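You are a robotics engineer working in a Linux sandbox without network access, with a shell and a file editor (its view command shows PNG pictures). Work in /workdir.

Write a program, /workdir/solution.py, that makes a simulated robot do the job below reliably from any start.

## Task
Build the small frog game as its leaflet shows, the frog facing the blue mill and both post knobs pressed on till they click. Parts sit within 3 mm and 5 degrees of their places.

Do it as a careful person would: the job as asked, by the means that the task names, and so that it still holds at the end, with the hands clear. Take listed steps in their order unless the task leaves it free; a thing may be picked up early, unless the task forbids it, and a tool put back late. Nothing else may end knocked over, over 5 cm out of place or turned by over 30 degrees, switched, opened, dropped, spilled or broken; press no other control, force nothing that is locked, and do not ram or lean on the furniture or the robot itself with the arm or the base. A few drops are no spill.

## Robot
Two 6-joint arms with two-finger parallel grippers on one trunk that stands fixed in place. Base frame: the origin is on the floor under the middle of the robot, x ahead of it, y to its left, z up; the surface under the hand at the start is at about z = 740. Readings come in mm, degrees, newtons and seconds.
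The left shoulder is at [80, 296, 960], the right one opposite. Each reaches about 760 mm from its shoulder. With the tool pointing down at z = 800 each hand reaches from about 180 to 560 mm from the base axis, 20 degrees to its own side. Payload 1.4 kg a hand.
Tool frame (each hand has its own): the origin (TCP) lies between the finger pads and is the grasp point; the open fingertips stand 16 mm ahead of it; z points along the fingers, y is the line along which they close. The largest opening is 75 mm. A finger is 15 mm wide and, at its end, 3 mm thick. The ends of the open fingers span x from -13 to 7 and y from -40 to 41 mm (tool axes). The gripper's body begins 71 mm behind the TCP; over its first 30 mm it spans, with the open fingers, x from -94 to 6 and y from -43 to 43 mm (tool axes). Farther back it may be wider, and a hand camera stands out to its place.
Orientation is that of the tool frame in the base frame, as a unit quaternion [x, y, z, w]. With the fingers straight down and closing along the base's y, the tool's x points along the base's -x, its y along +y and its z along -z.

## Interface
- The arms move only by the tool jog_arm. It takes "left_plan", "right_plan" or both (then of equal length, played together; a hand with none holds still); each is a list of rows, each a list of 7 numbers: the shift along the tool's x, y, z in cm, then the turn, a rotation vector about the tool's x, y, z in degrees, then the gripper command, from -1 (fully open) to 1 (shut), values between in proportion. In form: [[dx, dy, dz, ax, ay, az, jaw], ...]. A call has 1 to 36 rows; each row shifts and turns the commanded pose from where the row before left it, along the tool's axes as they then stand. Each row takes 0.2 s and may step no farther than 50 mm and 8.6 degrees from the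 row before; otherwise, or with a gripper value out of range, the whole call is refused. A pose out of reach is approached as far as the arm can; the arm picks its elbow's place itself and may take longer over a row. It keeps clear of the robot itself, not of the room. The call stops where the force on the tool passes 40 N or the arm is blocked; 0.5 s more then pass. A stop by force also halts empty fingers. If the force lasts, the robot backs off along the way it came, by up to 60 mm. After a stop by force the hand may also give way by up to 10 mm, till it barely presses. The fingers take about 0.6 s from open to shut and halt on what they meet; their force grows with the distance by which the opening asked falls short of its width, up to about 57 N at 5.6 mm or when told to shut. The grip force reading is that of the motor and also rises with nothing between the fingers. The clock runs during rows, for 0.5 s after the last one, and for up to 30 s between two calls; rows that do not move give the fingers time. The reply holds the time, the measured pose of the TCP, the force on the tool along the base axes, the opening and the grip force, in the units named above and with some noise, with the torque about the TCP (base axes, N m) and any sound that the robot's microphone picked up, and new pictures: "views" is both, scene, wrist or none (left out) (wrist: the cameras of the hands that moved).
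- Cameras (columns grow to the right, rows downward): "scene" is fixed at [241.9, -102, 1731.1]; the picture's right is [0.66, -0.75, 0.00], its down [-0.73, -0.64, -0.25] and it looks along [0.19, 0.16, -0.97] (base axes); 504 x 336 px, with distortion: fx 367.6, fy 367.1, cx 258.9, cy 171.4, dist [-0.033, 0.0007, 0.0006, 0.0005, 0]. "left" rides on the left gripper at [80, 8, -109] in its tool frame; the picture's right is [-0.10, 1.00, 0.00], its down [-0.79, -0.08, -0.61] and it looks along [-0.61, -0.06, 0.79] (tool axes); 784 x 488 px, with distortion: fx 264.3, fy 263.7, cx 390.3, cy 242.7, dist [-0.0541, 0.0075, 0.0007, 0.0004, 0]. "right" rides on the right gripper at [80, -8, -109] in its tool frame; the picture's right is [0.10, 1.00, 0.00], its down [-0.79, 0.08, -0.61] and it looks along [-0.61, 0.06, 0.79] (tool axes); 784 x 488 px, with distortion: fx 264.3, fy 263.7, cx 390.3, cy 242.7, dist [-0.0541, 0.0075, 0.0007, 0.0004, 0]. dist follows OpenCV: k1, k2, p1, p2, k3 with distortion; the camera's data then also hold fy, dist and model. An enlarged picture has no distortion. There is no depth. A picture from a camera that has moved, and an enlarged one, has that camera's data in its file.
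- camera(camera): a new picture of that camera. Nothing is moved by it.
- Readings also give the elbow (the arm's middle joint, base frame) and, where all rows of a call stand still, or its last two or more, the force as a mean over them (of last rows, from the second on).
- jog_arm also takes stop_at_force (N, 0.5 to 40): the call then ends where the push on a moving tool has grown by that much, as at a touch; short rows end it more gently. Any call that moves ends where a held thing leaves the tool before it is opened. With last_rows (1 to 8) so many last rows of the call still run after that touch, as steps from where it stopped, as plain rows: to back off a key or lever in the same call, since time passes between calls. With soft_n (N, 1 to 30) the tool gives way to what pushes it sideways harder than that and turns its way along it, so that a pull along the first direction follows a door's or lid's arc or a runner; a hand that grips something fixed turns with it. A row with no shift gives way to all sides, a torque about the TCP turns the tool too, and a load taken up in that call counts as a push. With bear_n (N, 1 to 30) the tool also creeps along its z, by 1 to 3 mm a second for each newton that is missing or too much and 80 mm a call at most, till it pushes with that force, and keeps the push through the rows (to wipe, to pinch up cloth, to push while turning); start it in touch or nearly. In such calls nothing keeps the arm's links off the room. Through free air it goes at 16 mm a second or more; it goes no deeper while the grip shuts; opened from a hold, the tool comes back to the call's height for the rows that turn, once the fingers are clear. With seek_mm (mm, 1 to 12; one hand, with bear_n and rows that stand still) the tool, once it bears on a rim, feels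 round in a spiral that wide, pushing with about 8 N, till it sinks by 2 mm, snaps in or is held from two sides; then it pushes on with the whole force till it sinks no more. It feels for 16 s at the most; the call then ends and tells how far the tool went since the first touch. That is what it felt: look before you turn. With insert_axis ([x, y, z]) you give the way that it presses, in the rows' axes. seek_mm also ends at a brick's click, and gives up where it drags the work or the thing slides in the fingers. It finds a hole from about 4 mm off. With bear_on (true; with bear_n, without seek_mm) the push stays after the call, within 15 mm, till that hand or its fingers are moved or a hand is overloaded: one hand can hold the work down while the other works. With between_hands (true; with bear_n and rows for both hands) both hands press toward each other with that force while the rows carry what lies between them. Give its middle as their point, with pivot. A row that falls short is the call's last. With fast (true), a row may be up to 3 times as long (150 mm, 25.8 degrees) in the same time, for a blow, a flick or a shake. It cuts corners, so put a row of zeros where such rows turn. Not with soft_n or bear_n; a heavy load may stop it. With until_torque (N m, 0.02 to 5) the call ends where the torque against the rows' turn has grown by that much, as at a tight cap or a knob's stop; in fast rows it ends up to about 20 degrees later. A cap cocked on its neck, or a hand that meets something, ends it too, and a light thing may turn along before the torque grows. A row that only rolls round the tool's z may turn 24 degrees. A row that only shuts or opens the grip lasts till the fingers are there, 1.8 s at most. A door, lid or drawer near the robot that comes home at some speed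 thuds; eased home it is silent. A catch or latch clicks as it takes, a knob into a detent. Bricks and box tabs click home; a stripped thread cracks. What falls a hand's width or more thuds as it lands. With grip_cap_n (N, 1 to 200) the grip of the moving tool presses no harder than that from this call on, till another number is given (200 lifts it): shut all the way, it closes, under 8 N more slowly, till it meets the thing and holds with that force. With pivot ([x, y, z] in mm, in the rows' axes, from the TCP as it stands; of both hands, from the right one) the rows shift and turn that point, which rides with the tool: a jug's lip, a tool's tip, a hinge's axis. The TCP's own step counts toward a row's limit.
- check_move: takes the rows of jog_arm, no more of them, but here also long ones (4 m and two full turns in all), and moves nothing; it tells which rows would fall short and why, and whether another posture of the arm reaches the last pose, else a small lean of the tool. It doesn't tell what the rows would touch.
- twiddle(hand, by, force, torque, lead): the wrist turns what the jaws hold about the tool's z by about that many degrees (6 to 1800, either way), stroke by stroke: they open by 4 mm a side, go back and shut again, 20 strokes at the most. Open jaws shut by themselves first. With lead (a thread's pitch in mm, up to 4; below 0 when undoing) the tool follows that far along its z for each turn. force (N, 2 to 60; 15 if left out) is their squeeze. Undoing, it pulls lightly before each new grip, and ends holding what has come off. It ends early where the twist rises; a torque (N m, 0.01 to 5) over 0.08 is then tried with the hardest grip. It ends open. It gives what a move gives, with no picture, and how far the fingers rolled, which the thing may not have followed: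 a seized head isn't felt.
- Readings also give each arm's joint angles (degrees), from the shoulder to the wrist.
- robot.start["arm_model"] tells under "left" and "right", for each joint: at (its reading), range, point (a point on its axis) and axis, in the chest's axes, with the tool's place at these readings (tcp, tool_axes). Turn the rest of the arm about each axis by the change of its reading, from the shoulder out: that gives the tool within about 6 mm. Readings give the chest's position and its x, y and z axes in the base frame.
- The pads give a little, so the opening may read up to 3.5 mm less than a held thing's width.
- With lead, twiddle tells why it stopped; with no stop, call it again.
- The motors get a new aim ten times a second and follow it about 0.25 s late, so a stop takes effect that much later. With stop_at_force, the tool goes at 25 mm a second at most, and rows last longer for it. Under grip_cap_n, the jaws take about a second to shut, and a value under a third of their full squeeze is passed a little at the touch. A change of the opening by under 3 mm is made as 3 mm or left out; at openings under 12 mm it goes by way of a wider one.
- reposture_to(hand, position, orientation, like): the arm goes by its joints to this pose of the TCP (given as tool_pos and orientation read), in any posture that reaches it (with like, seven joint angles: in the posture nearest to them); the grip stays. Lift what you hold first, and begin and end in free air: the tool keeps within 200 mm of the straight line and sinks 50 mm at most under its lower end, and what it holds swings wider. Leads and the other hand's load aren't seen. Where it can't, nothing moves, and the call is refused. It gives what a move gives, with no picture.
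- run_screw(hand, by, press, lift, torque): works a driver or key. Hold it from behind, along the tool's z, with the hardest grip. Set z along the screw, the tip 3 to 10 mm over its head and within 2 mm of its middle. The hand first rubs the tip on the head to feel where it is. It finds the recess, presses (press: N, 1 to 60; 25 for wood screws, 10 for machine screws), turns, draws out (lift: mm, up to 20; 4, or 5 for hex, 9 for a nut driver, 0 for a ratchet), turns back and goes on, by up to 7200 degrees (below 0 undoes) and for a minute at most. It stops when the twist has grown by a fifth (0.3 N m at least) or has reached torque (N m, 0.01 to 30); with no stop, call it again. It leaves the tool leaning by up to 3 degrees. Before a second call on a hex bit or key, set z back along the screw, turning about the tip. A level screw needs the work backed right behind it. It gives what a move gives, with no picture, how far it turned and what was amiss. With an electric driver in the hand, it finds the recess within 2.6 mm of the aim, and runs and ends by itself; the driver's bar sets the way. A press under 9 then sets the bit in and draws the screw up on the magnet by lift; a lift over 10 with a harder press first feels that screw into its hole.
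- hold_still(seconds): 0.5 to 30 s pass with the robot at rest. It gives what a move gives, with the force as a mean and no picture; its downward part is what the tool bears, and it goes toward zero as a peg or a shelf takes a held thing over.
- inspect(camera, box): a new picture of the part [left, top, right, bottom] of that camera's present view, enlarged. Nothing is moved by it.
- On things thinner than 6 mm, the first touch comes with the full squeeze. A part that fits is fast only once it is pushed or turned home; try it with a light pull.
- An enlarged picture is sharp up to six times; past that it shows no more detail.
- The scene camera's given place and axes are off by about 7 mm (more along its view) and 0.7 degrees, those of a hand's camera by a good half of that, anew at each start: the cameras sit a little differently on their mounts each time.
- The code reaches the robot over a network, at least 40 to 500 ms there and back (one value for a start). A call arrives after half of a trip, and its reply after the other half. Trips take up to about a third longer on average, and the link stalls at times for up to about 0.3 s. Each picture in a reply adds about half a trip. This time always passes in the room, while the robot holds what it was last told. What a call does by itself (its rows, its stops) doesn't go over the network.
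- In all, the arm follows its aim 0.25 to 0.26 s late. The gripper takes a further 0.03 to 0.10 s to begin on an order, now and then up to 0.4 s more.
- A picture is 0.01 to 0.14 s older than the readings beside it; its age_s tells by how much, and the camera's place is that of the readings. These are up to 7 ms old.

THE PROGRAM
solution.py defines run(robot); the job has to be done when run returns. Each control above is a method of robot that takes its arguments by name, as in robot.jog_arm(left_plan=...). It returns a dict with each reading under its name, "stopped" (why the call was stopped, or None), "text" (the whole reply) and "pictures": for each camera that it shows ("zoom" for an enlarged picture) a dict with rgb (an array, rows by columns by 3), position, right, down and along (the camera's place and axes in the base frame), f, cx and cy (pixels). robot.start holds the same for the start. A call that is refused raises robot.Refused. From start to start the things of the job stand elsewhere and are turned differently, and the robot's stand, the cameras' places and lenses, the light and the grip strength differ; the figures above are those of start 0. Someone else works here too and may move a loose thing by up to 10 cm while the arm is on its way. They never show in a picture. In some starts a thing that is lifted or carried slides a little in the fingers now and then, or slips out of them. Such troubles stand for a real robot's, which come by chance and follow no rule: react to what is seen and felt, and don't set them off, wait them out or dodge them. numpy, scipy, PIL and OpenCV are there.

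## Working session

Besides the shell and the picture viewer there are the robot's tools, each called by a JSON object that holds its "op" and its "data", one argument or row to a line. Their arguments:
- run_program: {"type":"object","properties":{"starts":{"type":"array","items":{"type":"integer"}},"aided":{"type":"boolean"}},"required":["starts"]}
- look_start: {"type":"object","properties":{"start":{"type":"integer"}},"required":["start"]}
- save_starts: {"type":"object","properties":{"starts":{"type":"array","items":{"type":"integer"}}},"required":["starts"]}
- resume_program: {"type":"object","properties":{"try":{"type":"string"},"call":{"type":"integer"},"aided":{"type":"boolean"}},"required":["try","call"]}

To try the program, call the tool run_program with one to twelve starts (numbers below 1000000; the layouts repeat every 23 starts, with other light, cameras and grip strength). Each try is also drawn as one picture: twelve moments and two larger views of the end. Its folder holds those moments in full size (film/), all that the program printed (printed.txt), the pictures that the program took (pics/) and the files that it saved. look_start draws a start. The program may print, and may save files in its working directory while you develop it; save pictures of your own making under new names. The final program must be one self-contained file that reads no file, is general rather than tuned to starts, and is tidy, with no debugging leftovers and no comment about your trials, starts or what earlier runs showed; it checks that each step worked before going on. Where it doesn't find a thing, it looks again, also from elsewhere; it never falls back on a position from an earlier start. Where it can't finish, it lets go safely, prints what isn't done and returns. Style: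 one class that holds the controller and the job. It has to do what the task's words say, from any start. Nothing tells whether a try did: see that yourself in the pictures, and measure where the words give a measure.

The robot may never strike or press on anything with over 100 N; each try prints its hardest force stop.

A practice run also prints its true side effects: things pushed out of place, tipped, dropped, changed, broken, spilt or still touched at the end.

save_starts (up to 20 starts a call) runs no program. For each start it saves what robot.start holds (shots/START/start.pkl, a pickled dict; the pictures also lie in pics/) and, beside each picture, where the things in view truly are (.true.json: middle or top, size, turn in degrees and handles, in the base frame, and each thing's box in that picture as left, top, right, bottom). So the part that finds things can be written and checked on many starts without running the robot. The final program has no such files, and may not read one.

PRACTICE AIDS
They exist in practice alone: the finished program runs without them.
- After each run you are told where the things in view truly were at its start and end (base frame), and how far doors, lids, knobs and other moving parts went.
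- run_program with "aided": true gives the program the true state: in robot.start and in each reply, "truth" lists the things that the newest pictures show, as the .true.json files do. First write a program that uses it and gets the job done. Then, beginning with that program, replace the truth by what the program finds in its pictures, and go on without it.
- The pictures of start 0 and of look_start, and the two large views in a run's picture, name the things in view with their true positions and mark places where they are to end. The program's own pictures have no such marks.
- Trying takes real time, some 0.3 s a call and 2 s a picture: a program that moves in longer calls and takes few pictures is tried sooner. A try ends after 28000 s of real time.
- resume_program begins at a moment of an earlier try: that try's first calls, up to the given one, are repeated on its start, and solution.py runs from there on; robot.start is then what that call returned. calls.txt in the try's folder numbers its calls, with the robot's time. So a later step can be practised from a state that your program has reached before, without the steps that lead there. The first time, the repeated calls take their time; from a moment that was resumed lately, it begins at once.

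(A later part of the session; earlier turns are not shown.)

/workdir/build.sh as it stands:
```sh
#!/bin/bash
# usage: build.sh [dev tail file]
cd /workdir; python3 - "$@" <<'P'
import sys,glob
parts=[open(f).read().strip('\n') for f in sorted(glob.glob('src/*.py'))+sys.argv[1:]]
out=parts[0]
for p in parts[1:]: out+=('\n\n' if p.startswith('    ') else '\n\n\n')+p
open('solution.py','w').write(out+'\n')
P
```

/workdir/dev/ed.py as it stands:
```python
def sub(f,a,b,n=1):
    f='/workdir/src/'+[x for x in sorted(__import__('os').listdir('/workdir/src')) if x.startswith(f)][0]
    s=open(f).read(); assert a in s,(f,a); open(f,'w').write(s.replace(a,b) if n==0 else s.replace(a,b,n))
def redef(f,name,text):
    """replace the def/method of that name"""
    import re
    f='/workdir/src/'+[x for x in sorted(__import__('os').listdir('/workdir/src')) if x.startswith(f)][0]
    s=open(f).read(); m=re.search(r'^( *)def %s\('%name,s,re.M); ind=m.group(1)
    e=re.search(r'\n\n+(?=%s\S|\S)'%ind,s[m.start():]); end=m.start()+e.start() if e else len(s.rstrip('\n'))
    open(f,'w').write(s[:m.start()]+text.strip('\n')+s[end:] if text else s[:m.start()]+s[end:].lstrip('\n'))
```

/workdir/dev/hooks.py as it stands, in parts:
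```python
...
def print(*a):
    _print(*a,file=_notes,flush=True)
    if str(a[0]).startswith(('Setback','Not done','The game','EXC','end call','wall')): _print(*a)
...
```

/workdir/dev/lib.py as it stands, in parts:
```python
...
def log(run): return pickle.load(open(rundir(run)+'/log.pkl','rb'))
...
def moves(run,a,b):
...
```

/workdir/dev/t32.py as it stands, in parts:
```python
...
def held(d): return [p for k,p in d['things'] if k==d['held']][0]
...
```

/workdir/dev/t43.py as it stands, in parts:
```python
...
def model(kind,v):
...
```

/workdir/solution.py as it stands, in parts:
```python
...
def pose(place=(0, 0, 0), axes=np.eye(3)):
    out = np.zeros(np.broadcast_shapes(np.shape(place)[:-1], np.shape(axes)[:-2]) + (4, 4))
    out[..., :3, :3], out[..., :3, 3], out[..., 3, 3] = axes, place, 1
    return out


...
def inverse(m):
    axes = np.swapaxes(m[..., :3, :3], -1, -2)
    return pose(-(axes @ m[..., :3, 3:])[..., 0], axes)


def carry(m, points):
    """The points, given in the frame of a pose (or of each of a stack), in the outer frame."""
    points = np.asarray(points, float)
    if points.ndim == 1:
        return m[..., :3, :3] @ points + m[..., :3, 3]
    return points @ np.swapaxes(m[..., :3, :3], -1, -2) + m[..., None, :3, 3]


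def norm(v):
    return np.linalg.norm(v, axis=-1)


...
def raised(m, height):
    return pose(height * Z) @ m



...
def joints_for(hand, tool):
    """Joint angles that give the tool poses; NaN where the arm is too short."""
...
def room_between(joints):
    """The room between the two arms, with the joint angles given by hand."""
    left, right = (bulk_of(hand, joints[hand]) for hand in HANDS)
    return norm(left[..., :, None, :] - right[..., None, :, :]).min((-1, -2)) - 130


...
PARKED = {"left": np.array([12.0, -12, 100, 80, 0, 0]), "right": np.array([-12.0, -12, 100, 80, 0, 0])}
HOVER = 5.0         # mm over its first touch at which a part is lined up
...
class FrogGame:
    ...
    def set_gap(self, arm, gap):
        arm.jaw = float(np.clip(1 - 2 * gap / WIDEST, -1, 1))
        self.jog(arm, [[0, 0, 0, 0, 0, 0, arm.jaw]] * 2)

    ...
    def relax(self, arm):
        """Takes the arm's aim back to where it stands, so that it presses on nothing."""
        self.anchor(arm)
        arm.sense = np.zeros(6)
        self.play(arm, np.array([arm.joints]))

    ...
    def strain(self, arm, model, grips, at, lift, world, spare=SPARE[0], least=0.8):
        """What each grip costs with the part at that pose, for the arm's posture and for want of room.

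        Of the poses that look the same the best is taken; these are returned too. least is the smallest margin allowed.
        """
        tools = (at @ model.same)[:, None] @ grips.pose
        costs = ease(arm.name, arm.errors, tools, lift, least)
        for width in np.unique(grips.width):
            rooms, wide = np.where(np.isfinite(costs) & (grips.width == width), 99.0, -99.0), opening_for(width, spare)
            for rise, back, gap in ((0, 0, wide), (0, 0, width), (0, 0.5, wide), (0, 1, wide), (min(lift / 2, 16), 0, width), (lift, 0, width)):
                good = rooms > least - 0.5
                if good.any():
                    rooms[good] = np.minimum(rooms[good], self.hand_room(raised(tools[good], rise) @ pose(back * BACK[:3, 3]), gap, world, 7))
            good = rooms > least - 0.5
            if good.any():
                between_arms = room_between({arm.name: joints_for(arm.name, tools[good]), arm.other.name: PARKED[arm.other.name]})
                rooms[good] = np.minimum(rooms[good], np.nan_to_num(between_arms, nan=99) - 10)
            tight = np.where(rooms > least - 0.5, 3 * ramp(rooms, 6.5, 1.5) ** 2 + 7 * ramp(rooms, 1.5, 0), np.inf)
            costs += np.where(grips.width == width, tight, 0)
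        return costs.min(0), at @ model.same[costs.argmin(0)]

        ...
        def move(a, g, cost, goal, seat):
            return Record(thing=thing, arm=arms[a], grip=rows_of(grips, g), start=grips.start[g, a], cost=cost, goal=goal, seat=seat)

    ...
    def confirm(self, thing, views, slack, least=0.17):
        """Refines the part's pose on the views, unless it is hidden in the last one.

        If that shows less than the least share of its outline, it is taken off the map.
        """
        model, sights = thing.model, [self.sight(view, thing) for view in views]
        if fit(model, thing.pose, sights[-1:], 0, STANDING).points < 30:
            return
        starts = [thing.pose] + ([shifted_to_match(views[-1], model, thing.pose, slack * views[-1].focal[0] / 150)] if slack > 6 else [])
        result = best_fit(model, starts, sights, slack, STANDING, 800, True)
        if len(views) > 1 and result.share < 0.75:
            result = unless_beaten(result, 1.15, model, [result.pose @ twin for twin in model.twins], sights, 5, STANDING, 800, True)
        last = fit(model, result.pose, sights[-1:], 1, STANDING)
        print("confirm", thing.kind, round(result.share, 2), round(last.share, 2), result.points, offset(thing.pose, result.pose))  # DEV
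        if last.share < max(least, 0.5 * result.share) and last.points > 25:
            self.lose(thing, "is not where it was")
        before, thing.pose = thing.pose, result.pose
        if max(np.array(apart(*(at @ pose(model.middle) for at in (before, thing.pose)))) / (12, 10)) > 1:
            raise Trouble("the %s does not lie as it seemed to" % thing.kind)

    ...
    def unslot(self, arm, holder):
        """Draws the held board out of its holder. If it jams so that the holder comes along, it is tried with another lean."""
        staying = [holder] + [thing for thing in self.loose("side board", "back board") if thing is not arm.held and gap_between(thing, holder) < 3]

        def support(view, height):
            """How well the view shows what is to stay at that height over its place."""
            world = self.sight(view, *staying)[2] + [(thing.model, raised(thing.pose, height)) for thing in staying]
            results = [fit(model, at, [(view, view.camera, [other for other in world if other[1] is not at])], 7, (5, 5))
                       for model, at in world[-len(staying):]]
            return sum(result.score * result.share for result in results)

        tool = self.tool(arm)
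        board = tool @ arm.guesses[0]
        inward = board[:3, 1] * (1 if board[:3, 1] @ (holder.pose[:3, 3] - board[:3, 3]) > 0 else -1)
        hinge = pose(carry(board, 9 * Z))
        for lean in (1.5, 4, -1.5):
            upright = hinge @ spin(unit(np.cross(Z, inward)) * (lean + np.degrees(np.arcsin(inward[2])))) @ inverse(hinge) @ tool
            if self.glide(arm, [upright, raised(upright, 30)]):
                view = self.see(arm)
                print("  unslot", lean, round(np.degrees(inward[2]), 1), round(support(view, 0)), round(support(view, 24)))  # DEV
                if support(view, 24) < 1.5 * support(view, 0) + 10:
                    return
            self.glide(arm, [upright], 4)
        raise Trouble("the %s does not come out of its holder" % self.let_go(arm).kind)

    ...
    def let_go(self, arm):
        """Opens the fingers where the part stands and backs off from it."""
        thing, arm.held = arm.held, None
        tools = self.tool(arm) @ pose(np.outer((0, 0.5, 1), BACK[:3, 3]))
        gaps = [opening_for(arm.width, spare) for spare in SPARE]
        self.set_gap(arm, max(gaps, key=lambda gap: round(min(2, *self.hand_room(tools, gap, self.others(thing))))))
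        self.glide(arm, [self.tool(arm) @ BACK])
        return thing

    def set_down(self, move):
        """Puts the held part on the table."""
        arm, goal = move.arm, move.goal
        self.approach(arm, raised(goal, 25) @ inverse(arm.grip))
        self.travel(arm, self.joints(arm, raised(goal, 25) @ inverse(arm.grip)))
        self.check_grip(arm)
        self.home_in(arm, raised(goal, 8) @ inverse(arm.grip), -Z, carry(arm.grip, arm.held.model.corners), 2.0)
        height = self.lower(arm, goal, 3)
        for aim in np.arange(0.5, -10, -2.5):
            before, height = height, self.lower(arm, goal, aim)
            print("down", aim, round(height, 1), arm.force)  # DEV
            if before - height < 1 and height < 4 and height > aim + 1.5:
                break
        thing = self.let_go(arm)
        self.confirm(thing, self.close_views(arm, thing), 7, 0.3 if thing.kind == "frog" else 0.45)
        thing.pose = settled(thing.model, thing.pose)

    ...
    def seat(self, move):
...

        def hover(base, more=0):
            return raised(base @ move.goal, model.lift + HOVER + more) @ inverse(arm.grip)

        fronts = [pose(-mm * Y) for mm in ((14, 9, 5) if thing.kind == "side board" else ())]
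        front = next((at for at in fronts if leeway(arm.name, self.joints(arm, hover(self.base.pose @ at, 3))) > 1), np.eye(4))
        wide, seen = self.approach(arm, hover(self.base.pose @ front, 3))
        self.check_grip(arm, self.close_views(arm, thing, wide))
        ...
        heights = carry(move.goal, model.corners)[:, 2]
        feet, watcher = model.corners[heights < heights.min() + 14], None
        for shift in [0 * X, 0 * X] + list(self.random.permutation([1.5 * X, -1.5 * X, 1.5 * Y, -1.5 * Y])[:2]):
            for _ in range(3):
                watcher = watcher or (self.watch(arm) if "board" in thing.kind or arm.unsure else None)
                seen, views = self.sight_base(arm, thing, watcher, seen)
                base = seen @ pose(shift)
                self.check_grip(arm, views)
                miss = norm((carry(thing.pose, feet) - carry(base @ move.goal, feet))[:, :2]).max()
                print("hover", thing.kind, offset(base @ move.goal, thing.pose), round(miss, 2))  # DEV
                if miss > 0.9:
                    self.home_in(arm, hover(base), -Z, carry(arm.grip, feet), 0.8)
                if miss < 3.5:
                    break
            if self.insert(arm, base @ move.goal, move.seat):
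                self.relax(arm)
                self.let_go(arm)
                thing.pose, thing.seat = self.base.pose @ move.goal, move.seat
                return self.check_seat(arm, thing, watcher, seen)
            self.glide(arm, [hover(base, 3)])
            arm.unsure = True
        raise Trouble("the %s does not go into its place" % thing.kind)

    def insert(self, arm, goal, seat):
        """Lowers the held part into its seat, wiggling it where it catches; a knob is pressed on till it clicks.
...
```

```bash
cd /workdir && export OMP_NUM_THREADS=1 && python3 - <<'E'
exec(open('/workdir/dev/ed.py').read())
sub('i','''                between_arms = room_between({arm.name: joints_for(arm.name, tools[good]), arm.other.name: PARKED[arm.other.name]})
                rooms[good] = np.minimum(rooms[good], np.nan_to_num(between_arms, nan=99) - 10)
''','''                between_arms = room_between({arm.name: joints_for(arm.name, tools[good]), arm.other.name: PARKED[arm.other.name]})
                rooms[good] = np.minimum(rooms[good], (np.nan_to_num(between_arms, nan=99) - 12) / 6)
''')
sub('j','''        If that shows less than the least share of its outline, it is taken off the map.
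''','''        If that shows less than the least share of its outline, it is taken off the map. The shiny frog need not show as much.
''')
sub('j','''if last.share < max(least, 0.5 * result.share) and last.points > 25:''','''if last.share < max(least, 0.5 * result.share) * (0.62 if thing.kind == "frog" else 1) and last.points > 25:''')
sub('j','''7, 0.3 if thing.kind == "frog" else 0.45)''','''7, 0.45)''')
sub('j','''            if before - height < 1 and height < 4 and height > aim + 1.5:
                break
        thing = self.let_go(arm)''','''            if aim < 0 and before - height < 1 and aim + 1.5 < height < 4 - aim / 2:
                break
        print("  lean", np.degrees(arm.held.pose[2, :2] - goal[2, :2]))  # DEV
        thing = self.let_go(arm)''')
sub('j','''        """Opens the fingers where the part stands and backs off from it."""
        thing, arm.held = arm.held, None
''','''        """Opens the fingers where the part stands, at first only so far that it can settle, and backs off from it."""
        self.relax(arm)
        thing, arm.held = arm.held, None
        self.set_gap(arm, arm.width + 4.5)
''')
sub('j','''                self.relax(arm)
                self.let_go(arm)''','''                self.let_go(arm)''')
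sub('j','''        def hover(base, more=0):
            return raised(base @ move.goal, model.lift + HOVER + more) @ inverse(arm.grip)
''','''        def hover(base, more=0):
            return raised(base @ move.goal, model.lift + HOVER + more) @ inverse(arm.grip)

        def off_line(base):
            return norm((carry(thing.pose, feet) - carry(base @ move.goal, feet))[:, :2]).max()
''')
sub('j','''                miss = norm((carry(thing.pose, feet) - carry(base @ move.goal, feet))[:, :2]).max()
''','''                miss = off_line(base)
''')
sub('j','''            if self.insert(arm, base @ move.goal, move.seat):''','''            if off_line(base) < 5 and self.insert(arm, base @ move.goal, move.seat):''')
E
grep -n "^SPARE\|^def opening_for" -A2 src/*.py | cut -c1-170; cat dev/e5.py | head -20; ./build.sh dev/hooks.py dev/e5.py && python3 -c "import ast;ast.parse(open('solution.py').read())"; df -h /workdir | tail -1; du -sh runs
```

```text
src/c_kit.py:158:SPARE = (15, 12, 9)             # mm by which the fingers open beyond a part's width; in a tight seat, less
src/c_kit.py-159-PADS = pose((0, 0, 10))         # where the fingertips press
src/c_kit.py-160-EYE = np.array([80, 0, -109])   # about where the camera sits
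--
src/c_kit.py:194:def opening_for(width, spare=SPARE[0]):
src/c_kit.py-195-    return min(width + spare, WIDEST)
src/c_kit.py-196-
RESUME=("029_start1",192)
def job(g):
    if g.resumed: g.survey=lambda:None; g.take_stock=lambda v:None
    g.build()
def run(robot): dev_run(robot,job)
/dev/vda        252G  4.3G   77G   6% /
2.7G	runs
```

{"op": "run_program", "data": {
  "starts": [118,136,125,133,126,127,137,131]
}}

```text
start 118: the program ran to its end; ended at 1175 s after 606 calls; force stops 0; side effects: none; picture: runs/042_start118/film.png
truly, at the start (base frame, mm): small frog game base middle [476.0, -19.0, 818.0], turned 88.0 degrees; brass frog middle [473.0, -264.0, 762.0], turned -93.0 degrees; blue mill middle [392.0, -312.0, 753.0], turned -128.0 degrees; yellow bridge middle [273.0, -290.0, 760.0], turned -71.0 degrees; sloping side board middle [444.0, 178.0, 785.0], turned 14.0 degrees; yellow bridge middle [586.0, -271.0, 760.0], turned 97.0 degrees; sloping side board middle [435.0, 215.0, 785.0], turned 14.0 degrees; lettered back board middle [425.0, 252.0, 794.0], turned 14.0 degrees; top rail middle [283.0, -11.0, 746.0], turned -88.0 degrees; yellow sun middle [335.0, -96.0, 766.0], turned -57.0 degrees; post knob middle [297.0, 131.0, 753.0], turned -172.0 degrees; post knob middle [578.0, 172.0, 753.0], turned -64.0 degrees; peg holder middle [429.0, -210.0, 752.0], turned -89.0 degrees; brass follower middle [340.0, 550.0, 745.0], turned -90.0 degrees; piston wing nut middle [430.0, 520.0, 751.0], turned -90.0 degrees; piston spacer middle [340.0, 650.0, 752.0], turned -90.0 degrees
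truly, at the end (base frame, mm): small frog game base middle [475.0, -17.0, 818.0], turned 89.0 degrees; brass frog middle [450.0, -17.0, 797.0], turned 88.0 degrees; blue mill middle [525.0, -17.0, 807.0], turned -92.0 degrees; yellow bridge middle [524.0, -76.0, 794.0], turned -92.0 degrees; sloping side board middle [473.0, -116.0, 820.0], turned 179.0 degrees; yellow bridge middle [525.0, 40.0, 794.0], turned -91.0 degrees; sloping side board middle [478.0, 82.0, 820.0], turned 179.0 degrees; lettered back board middle [391.0, -17.0, 829.0], turned -91.0 degrees; top rail middle [391.0, -16.0, 881.0], turned -91.0 degrees; yellow sun middle [392.0, -17.0, 903.0], turned -91.0 degrees; post knob middle [393.0, 83.0, 901.0], turned -76.0 degrees; post knob middle [389.0, -115.0, 901.0], turned -107.0 degrees; board holder middle [434.0, 216.0, 754.0], turned 14.0 degrees; peg holder middle [429.0, -210.0, 752.0], turned -89.0 degrees; scrap tray middle [550.0, 520.0, 753.0], turned -90.0 degrees
Setback: the bridge is not where it was
The game is built.
end call 606 t=1175 cpu=382
wall 1682 mem 532

start 136: the program ran to its end; ended at 991 s after 483 calls; force stops 0; side effects: fg sun is still touched; picture: runs/042_start136/film.png
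truly, at the start (base frame, mm): small frog game base middle [451.0, -34.0, 818.0], turned -80.0 degrees; brass frog middle [357.0, -282.0, 759.0], turned -31.0 degrees; blue mill middle [571.0, -265.0, 753.0], turned -67.0 degrees; yellow bridge middle [223.0, 21.0, 760.0], turned 72.0 degrees; sloping side board middle [391.0, 168.0, 785.0], turned -13.0 degrees; yellow bridge middle [241.0, -38.0, 763.0], turned 176.0 degrees; sloping side board middle [399.0, 205.0, 785.0], turned -13.0 degrees; lettered back board middle [408.0, 242.0, 794.0], turned -13.0 degrees; top rail middle [298.0, 0.0, 746.0], turned -86.0 degrees; yellow sun middle [286.0, -273.0, 766.0], turned -49.0 degrees; post knob middle [239.0, 189.0, 753.0], turned 58.0 degrees; post knob middle [263.0, 254.0, 753.0], turned -117.0 degrees; peg holder middle [365.0, -210.0, 752.0], turned -90.0 degrees; board holder middle [399.0, 205.0, 754.0], turned -13.0 degrees
truly, at the end (base frame, mm): small frog game base middle [451.0, -33.0, 818.0], turned -80.0 degrees; brass frog middle [475.0, -30.0, 797.0], turned -80.0 degrees; blue mill middle [402.0, -44.0, 807.0], turned -80.0 degrees; yellow bridge middle [391.0, 15.0, 794.0], turned 100.0 degrees; sloping side board middle [432.0, 64.0, 820.0], turned 10.0 degrees; yellow bridge middle [412.0, -100.0, 794.0], turned 99.0 degrees; sloping side board middle [469.0, -131.0, 820.0], turned 10.0 degrees; lettered back board middle [533.0, -19.0, 829.0], turned -80.0 degrees; top rail middle [534.0, -18.0, 881.0], turned -80.0 degrees; yellow sun middle [546.0, -23.0, 929.0], turned -80.0 degrees; post knob middle [551.0, -116.0, 901.0], turned 0.0 degrees; post knob middle [516.0, 79.0, 901.0], turned 45.0 degrees; frog game leaflet middle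 [700.0, 19.0, 873.0], turned -97.0 degrees; board holder middle [399.0, 205.0, 754.0], turned -13.0 degrees; piston wing nut middle [380.0, 520.0, 751.0], turned -90.0 degrees; brass follower middle [290.0, 550.0, 745.0], turned -90.0 degrees
  r = _umath_linalg.det(a, signature=signature)
EXC LinAlgError('SVD did not converge') [('build', 2409), ('attempt', 2467), ('attempt', 2378), ('step', 2346), ('fetch', 2333), ('put', 2461), ('put', 2322), ('seat', 2169), ('home_in', 1326), ('glide', 1317), ('apart', 80), ('offset', 69), ('turn_of', 32), ('scipy.spatial.transform._rotation.Rotation.from_matrix', 1159), ('svd', 1862), ('_raise_linalgerror_svd_nonconvergence', 172)]
end call 483 t=990 cpu=289
wall 1424 mem 429

start 125: the program ran to its end; ended at 1075 s after 507 calls; force stops 0; side effects: none; picture: runs/042_start125/film.png
truly, at the start (base frame, mm): small frog game base middle [451.0, -151.0, 818.0], turned 180.0 degrees; brass frog middle [280.0, -380.0, 764.0], turned 0.0 degrees; blue mill middle [607.0, -268.0, 753.0], turned -114.0 degrees; yellow bridge middle [550.0, -355.0, 760.0], turned -119.0 degrees; sloping side board middle [472.0, 44.0, 785.0], turned -16.0 degrees; yellow bridge middle [266.0, -296.0, 760.0], turned -74.0 degrees; sloping side board middle [483.0, 80.0, 785.0], turned -16.0 degrees; lettered back board middle [493.0, 117.0, 794.0], turned -16.0 degrees; top rail middle [303.0, -130.0, 746.0], turned -92.0 degrees; yellow sun middle [390.0, -406.0, 766.0], turned -134.0 degrees; post knob middle [342.0, 60.0, 753.0], turned 132.0 degrees; post knob middle [378.0, 205.0, 753.0], turned -3.0 degrees; board holder middle [483.0, 80.0, 754.0], turned -16.0 degrees; peg holder middle [432.0, -303.0,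 752.0], turned -91.0 degrees
truly, at the end (base frame, mm): small frog game base middle [451.0, -151.0, 818.0], turned 180.0 degrees; brass frog middle [451.0, -176.0, 797.0], turned 180.0 degrees; blue mill middle [451.0, -100.0, 807.0], turned 0.0 degrees; yellow bridge middle [393.0, -101.0, 794.0], turned -1.0 degrees; sloping side board middle [352.0, -152.0, 820.0], turned -90.0 degrees; yellow bridge middle [509.0, -101.0, 794.0], turned 180.0 degrees; sloping side board middle [550.0, -150.0, 820.0], turned -90.0 degrees; lettered back board middle [451.0, -235.0, 829.0], turned 180.0 degrees; top rail middle [450.0, -235.0, 881.0], turned -180.0 degrees; yellow sun middle [450.0, -235.0, 903.0], turned 179.0 degrees; post knob middle [352.0, -235.0, 901.0], turned 14.0 degrees; post knob middle [550.0, -235.0, 901.0], turned -50.0 degrees; peg holder middle [432.0, -303.0, 752.0], turned -91.0 degrees; scrap tray middle [550.0, 420.0, 753.0], turned -90.0 degrees; board holder middle [483.0, 80.0, 754.0], turned -15.0 degrees
The game is built.
end call 507 t=1075 cpu=275
wall 1422 mem 299

start 133: the program ran to its end; ended at 1680 s after 919 calls; force stops 0; side effects: none; picture: runs/042_start133/film.png
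truly, at the start (base frame, mm): small frog game base middle [555.0, 20.0, 818.0], turned -90.0 degrees; brass frog middle [553.0, -201.0, 764.0], turned -124.0 degrees; blue mill middle [653.0, -218.0, 753.0], turned -89.0 degrees; yellow bridge middle [434.0, 36.0, 746.0], turned -92.0 degrees; sloping side board middle [556.0, 192.0, 785.0], turned 17.0 degrees; yellow bridge middle [416.0, -241.0, 760.0], turned -113.0 degrees; sloping side board middle [545.0, 228.0, 785.0], turned 17.0 degrees; lettered back board middle [534.0, 265.0, 794.0], turned 17.0 degrees; top rail middle [400.0, 42.0, 746.0], turned -90.0 degrees; yellow sun middle [702.0, -15.0, 766.0], turned -155.0 degrees; post knob middle [406.0, 330.0, 753.0], turned 95.0 degrees; post knob middle [401.0, 279.0, 753.0], turned 126.0 degrees; board holder middle [545.0, 228.0, 754.0], turned 17.0 degrees; peg holder middle [533.0, -140.0, 752.0], turned -91.0 degrees
truly, at the end (base frame, mm): small frog game base middle [467.0, 17.0, 818.0], turned -90.0 degrees; brass frog middle [492.0, 17.0, 797.0], turned -90.0 degrees; blue mill middle [417.0, 16.0, 807.0], turned 90.0 degrees; yellow bridge middle [417.0, 75.0, 794.0], turned -90.0 degrees; sloping side board middle [467.0, 116.0, 820.0], turned 0.0 degrees; yellow bridge middle [417.0, -41.0, 794.0], turned -90.0 degrees; sloping side board middle [468.0, -82.0, 820.0], turned 0.0 degrees; lettered back board middle [550.0, 16.0, 829.0], turned -90.0 degrees; top rail middle [550.0, 16.0, 881.0], turned -90.0 degrees; yellow sun middle [550.0, 16.0, 903.0], turned 91.0 degrees; post knob middle [551.0, -82.0, 901.0], turned 96.0 degrees; post knob middle [551.0, 116.0, 901.0], turned 39.0 degrees; board holder middle [544.0, 230.0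, 754.0], turned 16.0 degrees; peg holder middle [533.0, -140.0, 752.0], turned -91.0 degrees; piston spacer middle [440.0, 700.0, 752.0], turned -90.0 degrees
Setback: the bridge is not where it was
Setback: the bridge is not where it was
Setback: the rail has slipped out of the fingers
Setback: the sun is not where it was
Setback: the back board does not go into its place
The game is built.
end call 919 t=1680 cpu=516
wall 2246 mem 653

start 126: the program ran to its end; ended at 1554 s after 756 calls; force stops 0; side effects: none; picture: runs/042_start126/film.png
truly, at the start (base frame, mm): small frog game base middle [505.0, 20.0, 818.0], turned -90.0 degrees; brass frog middle [504.0, -232.0, 764.0], turned 14.0 degrees; blue mill middle [646.0, -91.0, 753.0], turned -65.0 degrees; yellow bridge middle [432.0, -254.0, 760.0], turned -83.0 degrees; sloping side board middle [552.0, 197.0, 785.0], turned -2.0 degrees; yellow bridge middle [316.0, -121.0, 760.0], turned 106.0 degrees; sloping side board middle [553.0, 235.0, 785.0], turned -2.0 degrees; lettered back board middle [554.0, 273.0, 794.0], turned -2.0 degrees; top rail middle [371.0, 20.0, 746.0], turned -92.0 degrees; yellow sun middle [588.0, -135.0, 752.0], turned 7.0 degrees; post knob middle [324.0, -23.0, 753.0], turned 60.0 degrees; post knob middle [467.0, 341.0, 753.0], turned 172.0 degrees; peg holder middle [465.0, -160.0, 752.0], turned -90.0 degrees; brass follower middle [390.0, 600.0, 745.0], turned -90.0 degrees; piston wing nut middle [480.0, 570.0, 751.0], turned -90.0 degrees; piston spacer middle [390.0, 700.0, 752.0], turned -90.0 degrees
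truly, at the end (base frame, mm): small frog game base middle [435.0, 19.0, 818.0], turned -89.0 degrees; brass frog middle [461.0, 20.0, 797.0], turned -89.0 degrees; blue mill middle [386.0, 17.0, 807.0], turned 91.0 degrees; yellow bridge middle [385.0, 75.0, 794.0], turned -89.0 degrees; sloping side board middle [434.0, 118.0, 820.0], turned 1.0 degrees; yellow bridge middle [387.0, -40.0, 794.0], turned 91.0 degrees; sloping side board middle [437.0, -80.0, 820.0], turned 1.0 degrees; lettered back board middle [520.0, 20.0, 829.0], turned -89.0 degrees; top rail middle [519.0, 21.0, 881.0], turned -89.0 degrees; yellow sun middle [519.0, 21.0, 903.0], turned 92.0 degrees; post knob middle [521.0, -79.0, 901.0], turned 96.0 degrees; post knob middle [517.0, 119.0, 901.0], turned -49.0 degrees; peg holder middle [465.0, -160.0, 752.0], turned -90.0 degrees; brass follower middle [390.0, 600.0, 745.0], turned -90.0 degrees; board holder middle [553.0, 235.0, 754.0], turned -2.0 degrees; piston wing nut middle [480.0, 570.0, 751.0], turned -90.0 degrees
Setback: no hand can get at the sun
Setback: the sun cannot be got at as it seems to lie
Setback: the sun is not where it was
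The game is built.
end call 756 t=1554 cpu=516
wall 2069 mem 736

start 127: the program ran to its end; ended at 1149 s after 597 calls; force stops 0; side effects: none; picture: runs/042_start127/film.png
truly, at the start (base frame, mm): small frog game base middle [472.0, -83.0, 818.0], turned -89.0 degrees; brass frog middle [263.0, 1.0, 763.0], turned 5.0 degrees; blue mill middle [406.0, -365.0, 753.0], turned 95.0 degrees; yellow bridge middle [474.0, -341.0, 760.0], turned -54.0 degrees; sloping side board middle [535.0, 70.0, 785.0], turned 5.0 degrees; yellow bridge middle [648.0, -308.0, 760.0], turned -144.0 degrees; sloping side board middle [532.0, 108.0, 785.0], turned 5.0 degrees; lettered back board middle [528.0, 146.0, 794.0], turned 5.0 degrees; top rail middle [318.0, -60.0, 746.0], turned -98.0 degrees; yellow sun middle [597.0, -254.0, 766.0], turned 34.0 degrees; post knob middle [413.0, 232.0, 753.0], turned 7.0 degrees; post knob middle [307.0, 190.0, 753.0], turned -138.0 degrees; peg holder middle [415.0, -260.0, 752.0], turned -90.0 degrees; board holder middle [532.0, 108.0, 754.0], turned 5.0 degrees
truly, at the end (base frame, mm): small frog game base middle [473.0, -83.0, 818.0], turned -90.0 degrees; brass frog middle [498.0, -83.0, 797.0], turned -90.0 degrees; blue mill middle [423.0, -85.0, 807.0], turned -90.0 degrees; yellow bridge middle [424.0, -142.0, 794.0], turned 90.0 degrees; sloping side board middle [473.0, -182.0, 820.0], turned 1.0 degrees; yellow bridge middle [422.0, -26.0, 794.0], turned -90.0 degrees; sloping side board middle [473.0, 15.0, 820.0], turned 0.0 degrees; lettered back board middle [557.0, -84.0, 829.0], turned -90.0 degrees; top rail middle [556.0, -83.0, 881.0], turned -89.0 degrees; yellow sun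 middle [556.0, -83.0, 903.0], turned 91.0 degrees; post knob middle [556.0, 16.0, 901.0], turned -52.0 degrees; post knob middle [557.0, -182.0, 901.0], turned -178.0 degrees; peg holder middle [415.0, -260.0, 752.0], turned -90.0 degrees; brass follower middle [340.0, 500.0, 745.0], turned -90.0 degrees; piston wing nut middle [430.0, 470.0, 751.0], turned -90.0 degrees; piston spacer middle [340.0, 600.0, 752.0], turned -90.0 degrees
Setback: the sun does not lie as it seemed to
Setback: the sun does not lie as it seemed to
Setback: the sun does not lie as it seemed to
Setback: the sun does not lie as it seemed to
The game is built.
end call 597 t=1149 cpu=338
wall 1656 mem 627

start 137: the program ran to its end; ended at 1078 s after 561 calls; force stops 0; side effects: none; picture: runs/042_start137/film.png
truly, at the start (base frame, mm): small frog game base middle [455.0, -130.0, 818.0], turned -90.0 degrees; brass frog middle [444.0, -407.0, 764.0], turned -41.0 degrees; blue mill middle [574.0, -336.0, 753.0], turned 107.0 degrees; yellow bridge middle [329.0, -190.0, 746.0], turned 70.0 degrees; sloping side board middle [368.0, 22.0, 785.0], turned 9.0 degrees; yellow bridge middle [581.0, -228.0, 760.0], turned 76.0 degrees; sloping side board middle [362.0, 60.0, 785.0], turned 9.0 degrees; lettered back board middle [357.0, 98.0, 794.0], turned 9.0 degrees; top rail middle [293.0, -133.0, 746.0], turned -96.0 degrees; yellow sun middle [558.0, -405.0, 766.0], turned 65.0 degrees; post knob middle [530.0, 145.0, 753.0], turned 156.0 degrees; post knob middle [590.0, -48.0, 753.0], turned 11.0 degrees; board holder middle [362.0, 60.0, 754.0], turned 9.0 degrees; peg holder middle [415.0, -310.0, 752.0], turned -90.0 degrees
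truly, at the end (base frame, mm): small frog game base middle [428.0, -132.0, 818.0], turned -90.0 degrees; brass frog middle [453.0, -132.0, 797.0], turned -90.0 degrees; blue mill middle [379.0, -133.0, 807.0], turned 90.0 degrees; yellow bridge middle [378.0, -74.0, 794.0], turned -90.0 degrees; sloping side board middle [428.0, -231.0, 820.0], turned 0.0 degrees; yellow bridge middle [379.0, -189.0, 794.0], turned 90.0 degrees; sloping side board middle [428.0, -32.0, 820.0], turned 0.0 degrees; lettered back board middle [512.0, -130.0, 829.0], turned 90.0 degrees; top rail middle [512.0, -132.0, 881.0], turned 90.0 degrees; yellow sun middle [512.0, -131.0, 903.0], turned 90.0 degrees; post knob middle [512.0, -32.0, 901.0], turned 139.0 degrees; post knob middle [513.0, -230.0, 901.0], turned 5.0 degrees; brass follower middle [340.0, 450.0, 745.0], turned -90.0 degrees; peg holder middle [415.0, -310.0, 752.0], turned -90.0 degrees; piston wing nut middle [430.0, 420.0, 751.0], turned -90.0 degrees; piston spacer middle [340.0, 550.0, 752.0], turned -90.0 degrees
The game is built.
end call 561 t=1078 cpu=341
wall 1621 mem 394

start 131: the program ran to its end; ended at 1209 s after 645 calls; force stops 1, the hardest at 40 N; side effects: none; picture: runs/042_start131/film.png
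truly, at the start (base frame, mm): small frog game base middle [432.0, -98.0, 818.0], turned 176.0 degrees; brass frog middle [407.0, -356.0, 764.0], turned 64.0 degrees; blue mill middle [570.0, -382.0, 753.0], turned -122.0 degrees; yellow bridge middle [216.0, -263.0, 746.0], turned 50.0 degrees; sloping side board middle [457.0, 52.0, 785.0], turned -6.0 degrees; yellow bridge middle [226.0, -323.0, 760.0], turned -161.0 degrees; sloping side board middle [461.0, 90.0, 785.0], turned -6.0 degrees; lettered back board middle [465.0, 128.0, 794.0], turned -6.0 degrees; top rail middle [267.0, -59.0, 746.0], turned -93.0 degrees; yellow sun middle [520.0, -314.0, 766.0], turned -145.0 degrees; post knob middle [261.0, 107.0, 753.0], turned -8.0 degrees; post knob middle [494.0, 202.0, 753.0], turned 58.0 degrees; peg holder middle [365.0, -260.0, 752.0], turned -90.0 degrees; piston wing nut middle [380.0, 470.0, 751.0], turned -90.0 degrees; brass follower middle [290.0, 500.0, 745.0], turned -90.0 degrees; piston spacer middle [290.0, 600.0, 752.0], turned -90.0 degrees
truly, at the end (base frame, mm): small frog game base middle [440.0, -96.0, 818.0], turned 177.0 degrees; brass frog middle [438.0, -120.0, 797.0], turned 177.0 degrees; blue mill middle [444.0, -46.0, 807.0], turned -3.0 degrees; yellow bridge middle [502.0, -49.0, 794.0], turned -3.0 degrees; sloping side board middle [342.0, -89.0, 820.0], turned -93.0 degrees; yellow bridge middle [385.0, -42.0, 794.0], turned 176.0 degrees; sloping side board middle [539.0, -101.0, 820.0], turned -93.0 degrees; lettered back board middle [437.0, -179.0, 829.0], turned -3.0 degrees; top rail middle [436.0, -179.0, 881.0], turned 177.0 degrees; yellow sun middle [436.0, -178.0, 903.0], turned 176.0 degrees; post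 knob middle [337.0, -174.0, 901.0], turned -50.0 degrees; post knob middle [534.0, -185.0, 901.0], turned 159.0 degrees; peg holder middle [365.0, -260.0, 752.0], turned -90.0 degrees; scrap tray middle [500.0, 470.0, 753.0], turned -90.0 degrees; board holder middle [460.0, 87.0, 754.0], turned -6.0 degrees
The game is built.
end call 645 t=1209 cpu=357
wall 1710 mem 353
```

```bash
cd /workdir && tail -16 runs/042_start136/notes.txt | cut -c1-200; echo; grep -B4 -A3 "seemed to" runs/042_start127/notes.txt | cut -c1-170 | head -40; python3 - <<'E'
exec(open('dev/lib.py').read())
st,L=log('042_start131')
for i,(n,k,o,aim) in enumerate(L):
    if o.get('stopped'): print(i+1,n,o['stopped'])
E
sed -n 25,95p src/a_math.py
```

```text
sits knob True 1.0 241 [-0.  -0.  -1.1 -0.2 -0.6  0.2]
== call 457 t=943 cpu=276 PICK sun right w10 d12 sq1 c3.6 tilt 40 from (269 -277 740 y-50 t0) to 0
confirm sun 0.7 0.7 282 [ 3.7 -5.  -1.3 -1.  -0.9 -0.6]
confirm sun 0.64 0.68 564 [ 1.4 -0.8 -1.4  0.1 -0.1  0. ]
confirm sun 0.62 0.57 846 [ 0.2 -0.1 -1.7 -0.  -0.   0. ]
gripped sun 10.2 9.0 0.5
  in hand 0.55 227 [-1.8 -1.1  1.6 -0.2  0.2  0.4] 1
  -- put, call 470
  in hand 0.51 227 [ 1.1  0.  -1.6 -0.1  0.  -0. ] 1
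  in hand 0.54 228 [-0.1  0.   0.2  0.1  0.  -0. ] 1
hover sun [-3.3  1.1 19.5 -0.  -0.3  0.2] 3.58
  in hand 0.51 228 [ 0.1 -0.  -0.1  0.   0.   0.1] 1
hover sun [ 2.7  0.8 28.4  0.8 -2.1  0.1] 2.85
EXC LinAlgError('SVD did not converge') [('build', 2409), ('attempt', 2467), ('attempt', 2378), ('step', 2346), ('fetch', 2333), ('put', 2461), ('put', 2322), ('seat', 2169), ('home_in', 1326), ('glid
end call 483 t=990 cpu=289
wall 1424 mem 429

sits knob True 0.51 511 [-0.  -0.  -0.2  0.2 -0.4 -0.3]
== call 505 t=961 cpu=271 PICK sun right w10 d4 sq1 c5.0 tilt 56 from (590 -240 740 y-145 t0) to 0
confirm sun 0.47 0.58 379 [-0.4 -0.4  0.4 -0.  -0.1  0.9]
confirm sun 0.38 0.31 577 [ 21.1  17.1  15.   37.1 -47.8   1.5]
Setback: the sun does not lie as it seemed to
   (call 512)
== call 513 t=981 cpu=275 PICK sun right w10 d12 sq1 c3.5 tilt 21 from (611 -223 755 y37 t61) to 0
confirm sun 0.37 0.36 325 [-0.6  0.8  3.2  1.1  0.4  0.7]
confirm sun 0.54 0.51 666 [-22.1 -18.4 -16.6 -36.3  46.6  -2.1]
Setback: the sun does not lie as it seemed to
   (call 519)
== call 519 t=990 cpu=287 PICK sun right w10 d9 sq1 c6.9 tilt 58 from (588 -241 742 y-145 t2) to 0
confirm sun 0.46 0.51 380 [-0.2 -0.5 -0.2 -0.7  0.   0.5]
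confirm sun 0.37 0.33 577 [ 23.7  19.2  13.7  36.2 -48.1   2. ]
Setback: the sun does not lie as it seemed to
   (call 525)
== call 525 t=1007 cpu=290 PICK sun right w10 d12 sq1 c3.2 tilt 22 from (612 -222 756 y38 t62) to 0
confirm sun 0.31 0.28 319 [-0.4  0.3  1.3  0.5  0.   1. ]
confirm sun 0.53 0.47 667 [-22.1 -18.4 -15.8 -35.8  47.2  -2.9]
Setback: the sun does not lie as it seemed to
   (call 531)
== call 532 t=1020 cpu=302 PICK sun right w10 d9 sq1 c5.7 tilt 59 from (589 -240 741 y-145 t3) to 0
confirm sun 0.53 0.54 379 [-0.1 -0.8 -0.  -0.7 -0.   0.5]
221 jog_arm stopped in row 1 (right hand): the force on the tool passed its limit at 40 N (the readings are from after the stop); the commanded pose is now the measured one
    """Rotation matrix (or a stack of them) of a rotation vector in degrees."""
    return Rotation.from_rotvec(np.array(vector, float), degrees=True).as_matrix()


def turn_of(matrix):
    """Rotation vector in degrees of a rotation matrix or a pose."""
    axes = matrix[..., :3, :3]
    return Rotation.from_matrix(np.array(axes).reshape(-1, 3, 3)).as_rotvec(degrees=True).reshape(axes.shape[:-1])


def pose(place=(0, 0, 0), axes=np.eye(3)):
    out = np.zeros(np.broadcast_shapes(np.shape(place)[:-1], np.shape(axes)[:-2]) + (4, 4))
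    out[..., :3, :3], out[..., :3, 3], out[..., 3, 3] = axes, place, 1
    return out


def spin(vector):
    return pose(axes=turn(vector))


def inverse(m):
    axes = np.swapaxes(m[..., :3, :3], -1, -2)
    return pose(-(axes @ m[..., :3, 3:])[..., 0], axes)


def carry(m, points):
    """The points, given in the frame of a pose (or of each of a stack), in the outer frame."""
    points = np.asarray(points, float)
    if points.ndim == 1:
        return m[..., :3, :3] @ points + m[..., :3, 3]
    return points @ np.swapaxes(m[..., :3, :3], -1, -2) + m[..., None, :3, 3]


def norm(v):
    return np.linalg.norm(v, axis=-1)


def unit(v):
    return v / np.maximum(norm(v), 1e-9)[..., None]


def offset(a, b):
    """Shift and turn that take pose a to pose b, in the outer axes, as six numbers."""
    return np.concatenate([b[..., :3, 3] - a[..., :3, 3],
                           turn_of(b[..., :3, :3] @ np.swapaxes(a[..., :3, :3], -1, -2))], -1)


def moved(m, step):
    """The pose after a shift and a turn about its own origin, both in the outer axes."""
    step = np.asarray(step, float)
    return pose(m[..., :3, 3] + step[..., :3], turn(step[..., 3:]) @ m[..., :3, :3])


def apart(a, b):
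    """Distance and angle between two poses."""
    step = offset(a, b)
    return norm(step[..., :3]), norm(step[..., 3:])


def between(a, b, shares):
    return moved(a, np.asarray(shares)[..., None] * offset(a, b))


def raised(m, height):
    return pose(height * Z) @ m



def heading(m):
    """The angle of the pose's x axis about the vertical."""
    return np.degrees(np.arctan2(m[1, 0], m[0, 0]))
```

```bash
cd /workdir && export OMP_NUM_THREADS=1 && sed -n '/^def joints_for/,$p' src/e_arm.py | head -90; python3 - <<'E'
exec(open('dev/lib.py').read())
moves('042_start136',474,484); print(); moves('042_start131',214,226)
E
grep -n -A12 "call 2[01][0-9] " runs/042_start131/notes.txt | cut -c1-160 | head -30
```

```text
def joints_for(hand, tool):
    """Joint angles that give the tool poses; NaN where the arm is too short."""
    x, z = tool[..., :3, 0], tool[..., :3, 2]
    wrist = carry(tool, -LINKS[5]) - SHOULDER[hand]
    swing = np.arctan2(wrist[..., 1], wrist[..., 0])
    out, side = (np.stack([np.cos(a), np.sin(a), 0 * a], -1) for a in (swing, swing + np.pi / 2))
    pitch = np.arctan2((z * out).sum(-1), z[..., 2]) % (2 * np.pi)
    level = np.cos(pitch)[..., None] * out - np.sin(pitch)[..., None] * Z
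    r, h = norm(wrist[..., :2]) - LINKS[0, 0] - WRIST * np.sin(pitch), wrist[..., 2] - WRIST * np.cos(pitch)
    cosine = (r * r + h * h - UPPER ** 2 - FORE ** 2) / (2 * UPPER * FORE)
    elbow = np.arccos(np.where(np.abs(cosine) < 1, cosine, np.nan))
    lift = np.arctan2(r, h) - np.arctan2(FORE * np.sin(elbow), UPPER + FORE * np.cos(elbow))
    return np.degrees(np.stack([swing, lift, elbow, pitch - lift - elbow, -np.arcsin(np.clip((z * side).sum(-1), -1, 1)),
                                np.arctan2((x * np.cross(z, level)).sum(-1), (x * level).sum(-1))], -1))


def bulk_of(hand, joints):
    """The middles of the balls round the arm."""
    frames = chain(hand, joints)
    return np.stack([carry(frames[link], point) for link, point, _ in BULK], -2)


def leeway(hand, joints):
    """How many degrees the joints are inside their ranges and short of bringing the arm to the trunk.

    A nearly straight elbow gains little reach for a degree.
    """
    margins = np.minimum(np.minimum(joints - LOWEST, HIGHEST - joints).min(-1), (joints[..., 2] ** 2 - 64) / 120)
    margins = np.array(np.nan_to_num(margins, nan=-99))
    points = bulk_of(hand, joints[margins > -3])
    points[..., 1] = np.abs(points[..., 1])
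    rooms = norm(np.maximum(points[..., None, :] - TRUNK, 0)).min(-1) - [radius for _, _, radius in BULK]
    margins[margins > -3] = np.minimum(margins[margins > -3], (rooms.min(-1) - 7) / 2.5)
    return margins


def slip(hand, errors, joints):
    """By how much the joints' true angles exceed their readings.

    The errors are those of the joints' zeros and of the arm's footing. The links also give under their own weight.
    """
    frames = np.stack(chain(hand, joints), -3)
    axes, origins = (frames[..., :6, :3, :3] @ AXES[..., None])[..., 0], frames[..., :3, 3]
    torques = sum(np.cross(carry(frames[..., link, :, :], middle)[..., None, :] - origins[..., :6, :], -Z * newtons / 1000)
                  * (np.arange(6) <= link)[:, None] for link, middle, newtons in WEIGHTS)
    slopes = np.concatenate([np.radians(np.cross(axes, origins[..., 6:, :] - origins[..., :6, :])), axes], -1)
    shift = errors[6:9] + np.radians(np.cross(errors[9:12], origins[..., 6, :] - SHOULDER[hand]))
    twist = np.concatenate(np.broadcast_arrays(shift, errors[9:12]), -1)
    footing = np.linalg.solve(np.swapaxes(slopes, -1, -2), twist[..., None])[..., 0]
    footing *= MOST_SLIP / np.maximum(np.abs(footing).max(-1), MOST_SLIP)[..., None]
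    return errors[:6] + footing + (torques * axes).sum(-1) * GIVE


def yielding(hand, tool, point, force):
    """By how much the motors have to be aimed beyond where they stand for the tool to press with that force at the point."""
    frames = np.stack(chain(hand, joints_for(hand, tool))[:6])
    return SOFT * (np.cross((frames[:, :3, :3] @ AXES[..., None])[..., 0], point - frames[:, :3, 3]) @ force) / 1000


def true_tool(hand, errors, joints):
    """Where the tool is at these joint readings."""
    return tool_at(hand, joints + slip(hand, errors, joints))


def readings_for(hand, errors, tool, rounds=4):
    """The joint readings at which the tool truly has these poses."""
    true = joints_for(hand, tool)
    readings = true - errors[:6]
    near = ((readings > LOWEST - MOST_SLIP) & (readings < HIGHEST + MOST_SLIP)).all(-1)
    for _ in range(rounds):
        readings[near] = true[near] - slip(hand, errors, readings[near])
    return readings


def ease(hand, errors, tools, lift, least=0.8):
    """What it costs the arm to be at each tool pose, to back off from it and to lift from it; infinite where it cannot.

    Joints near their ends cost more, and so does a leaning tool.
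    """
    margins = np.full(tools.shape[:-2], 99.0)
    for outer, inner in ((pose(lift * Z), np.eye(4)), (np.eye(4), np.eye(4)), (np.eye(4), BACK)):
        good = margins > least
        margins[good] = np.minimum(margins[good], leeway(hand, readings_for(hand, errors, outer @ tools[good] @ inner, 1)))
    costs = 2.5 * ramp(margins, 13, 2.5) ** 2 + 7 * ramp(margins, 2.5, 0) + 1.2 * (1 + tools[..., 2, 2])
    return np.where(margins > least, costs, np.inf)


def room_between(joints):
    """The room between the two arms, with the joint angles given by hand."""
    left, right = (bulk_of(hand, joints[hand]) for hand in HANDS)
474 r 5 [ 15.    64.08  14.51  92.29 -41.03  95.64] d [  1.21  15.25 -13.3   -3.84   0.04   1.65] aim- [ 0.3  -2.16  5.46 -3.44 -0.71  0.36] [-5.3, -0.3, -0.7] 
477 r 4 [ 14.63  66.91   7.79  95.04 -41.22  95.7 ] d [-0.37  2.83 -6.73  2.75 -0.19  0.06] aim- [ 0.32 -3.28  6.66 -3.66 -0.41  0.28] [-3.1, -0.5, 1.4] 
478 r 3 [ 14.66  67.59   6.44  95.51 -40.74  95.78] d [ 0.03  0.68 -1.35  0.46  0.48  0.08] aim- [ 0.31 -4.4   8.01 -4.34 -0.12  0.24] [3.7, 1.1, -1.2] 
479 r 3 [ 14.68  66.41   9.38  93.91 -41.3   95.95] d [ 0.02 -1.18  2.94 -1.6  -0.55  0.17] aim- [ 0.29 -3.22  5.07 -2.74 -0.39  0.06] [4.7, 1.3, -0.6] 
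480 r 3 [ 14.66  66.98   6.56  95.37 -41.03  95.41] d [-0.02  0.57 -2.81  1.47  0.26 -0.54] aim- [ 0.3  -3.79  7.88 -4.21  0.15 -0.04] [-3.1, -0.4, -0.4] 
483 r 4 [ 14.39    nan    nan    nan -41.02  95.75] d [-0.27   nan   nan   nan  0.01  0.35] aim- [-0.13   nan   nan   nan  0.35  0.23] [-0.9, -0.3, 0.4] 

215 r 3 [ -0.74  22.67 123.32  51.82  -7.48  26.75] d [ 0.43  1.52  1.46 -3.26 -0.7  -0.14] aim- [-0.18  0.76  0.3  -0.47 -0.11 -0.13] [-0.3, -1.0, 1.6] 
217 r 4 [ -0.47  25.19 124.32  48.24  -7.75  26.75] d [ 0.27  2.52  1.   -3.58 -0.27  0.  ] aim- [-0.11  1.54  0.61 -1.65 -0.01  0.15] [0.3, -2.9, 6.4] 
218 r 3 [ -0.52  25.15 124.56  47.99  -7.41  26.99] d [-0.04 -0.04  0.24 -0.25  0.34  0.24] aim- [-0.09  2.08  0.54 -2.13  0.45  0.  ] [-0.9, -1.8, 10.9] 
219 r 3 [ -0.97  25.5  124.38  48.09  -7.93  26.59] d [-0.45  0.36 -0.18  0.1  -0.51 -0.41] aim- [ 0.37  2.25  0.76 -2.81  0.93  0.35] [2.0, -4.0, 14.2] 
220 r 3 [ -0.91  25.59 124.31  48.2   -7.86  26.64] d [ 0.06  0.09 -0.07  0.12  0.07  0.06] aim- [ 0.58  2.48  0.98 -3.01  1.14  0.48] [0.8, -6.0, 14.0] 
221 r 2 [ -0.94  26.05 124.39  48.59  -8.54  26.61] d [-0.03  0.46  0.09  0.39 -0.69 -0.04] aim- [ 0.61  2.02  0.89 -3.39  1.82  0.52] [-1.1, -0.2, -0.5] stopped in row 1 (right hand): the force on the tool passed its limit at 40 N (the readings are from after the stop); the commanded pose is now the measured one
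222 r 0 [ -0.9   26.02 124.42  48.47  -8.53  26.66] d [ 0.04 -0.02  0.03 -0.12  0.01  0.05] aim- [-0.04  0.02 -0.03  0.12 -0.01 -0.05] [-0.5, -0.2, -0.2] 
223 r 5 [ -1.01  19.95 124.12  54.72  -7.9   26.74] d [-0.12 -6.07 -0.3   6.26  0.63  0.08] aim- [-0.16 -0.26 -0.68  0.62 -0.01 -0.  ] [-0.4, -0.1, -2.1] 
225 r 28 [  8.97  20.62 103.08  66.13  17.3  -88.5 ] d [   9.99    0.67  -21.04   11.4    25.2  -115.24] aim- [ 0.11 -0.37 -0.78  0.46  0.54 -0.68] [-1.0, -1.0, -2.5] 
61:== call 208 t=461 cpu=187 PICK bridge right w52 d12 sq0 c22.6 tilt 12 from (251 -264 748 y-129 t92) to (316 -332 746 y1 t90)
62-confirm bridge 0.55 0.6 550 [-9.7  1.4  0.9  1.7  2.  -0.3]
63-confirm bridge 0.62 0.68 1093 [-1.  -0.6  1.7  0.7  0.   0.2]
64-confirm bridge 0.63 0.62 1633 [-0.5 -0.  -0.   0.2 -0.1 -0. ]
65-gripped bridge 52.0 60.0 3.3
66-  in hand 0.71 545 [ -2.9   2.4  -2.7   3.1  -0.1 -10.4] 1
67-  -- put, call 224
68-  in hand 0.7 549 [ 0.2  0.5  0.  -0.1 -0.2 -0.2] 1
69-down 0.5 2.8 [-3.7, 0.7, 5.2]
70-down -2.0 2.9 [-3.5, 0.6, 8.0]
71-  lean [-0.4 -0. ]
72-confirm bridge 0.66 0.67 545 [ 1.4 -0.8 -1.7 -0.3 -0.3  0. ]
73-== call 239 t=513 cpu=199 PICK bridge right w46 d12 sq1 c8.9 tilt 41 from (378 -302 746 y8 t89) to 1
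```

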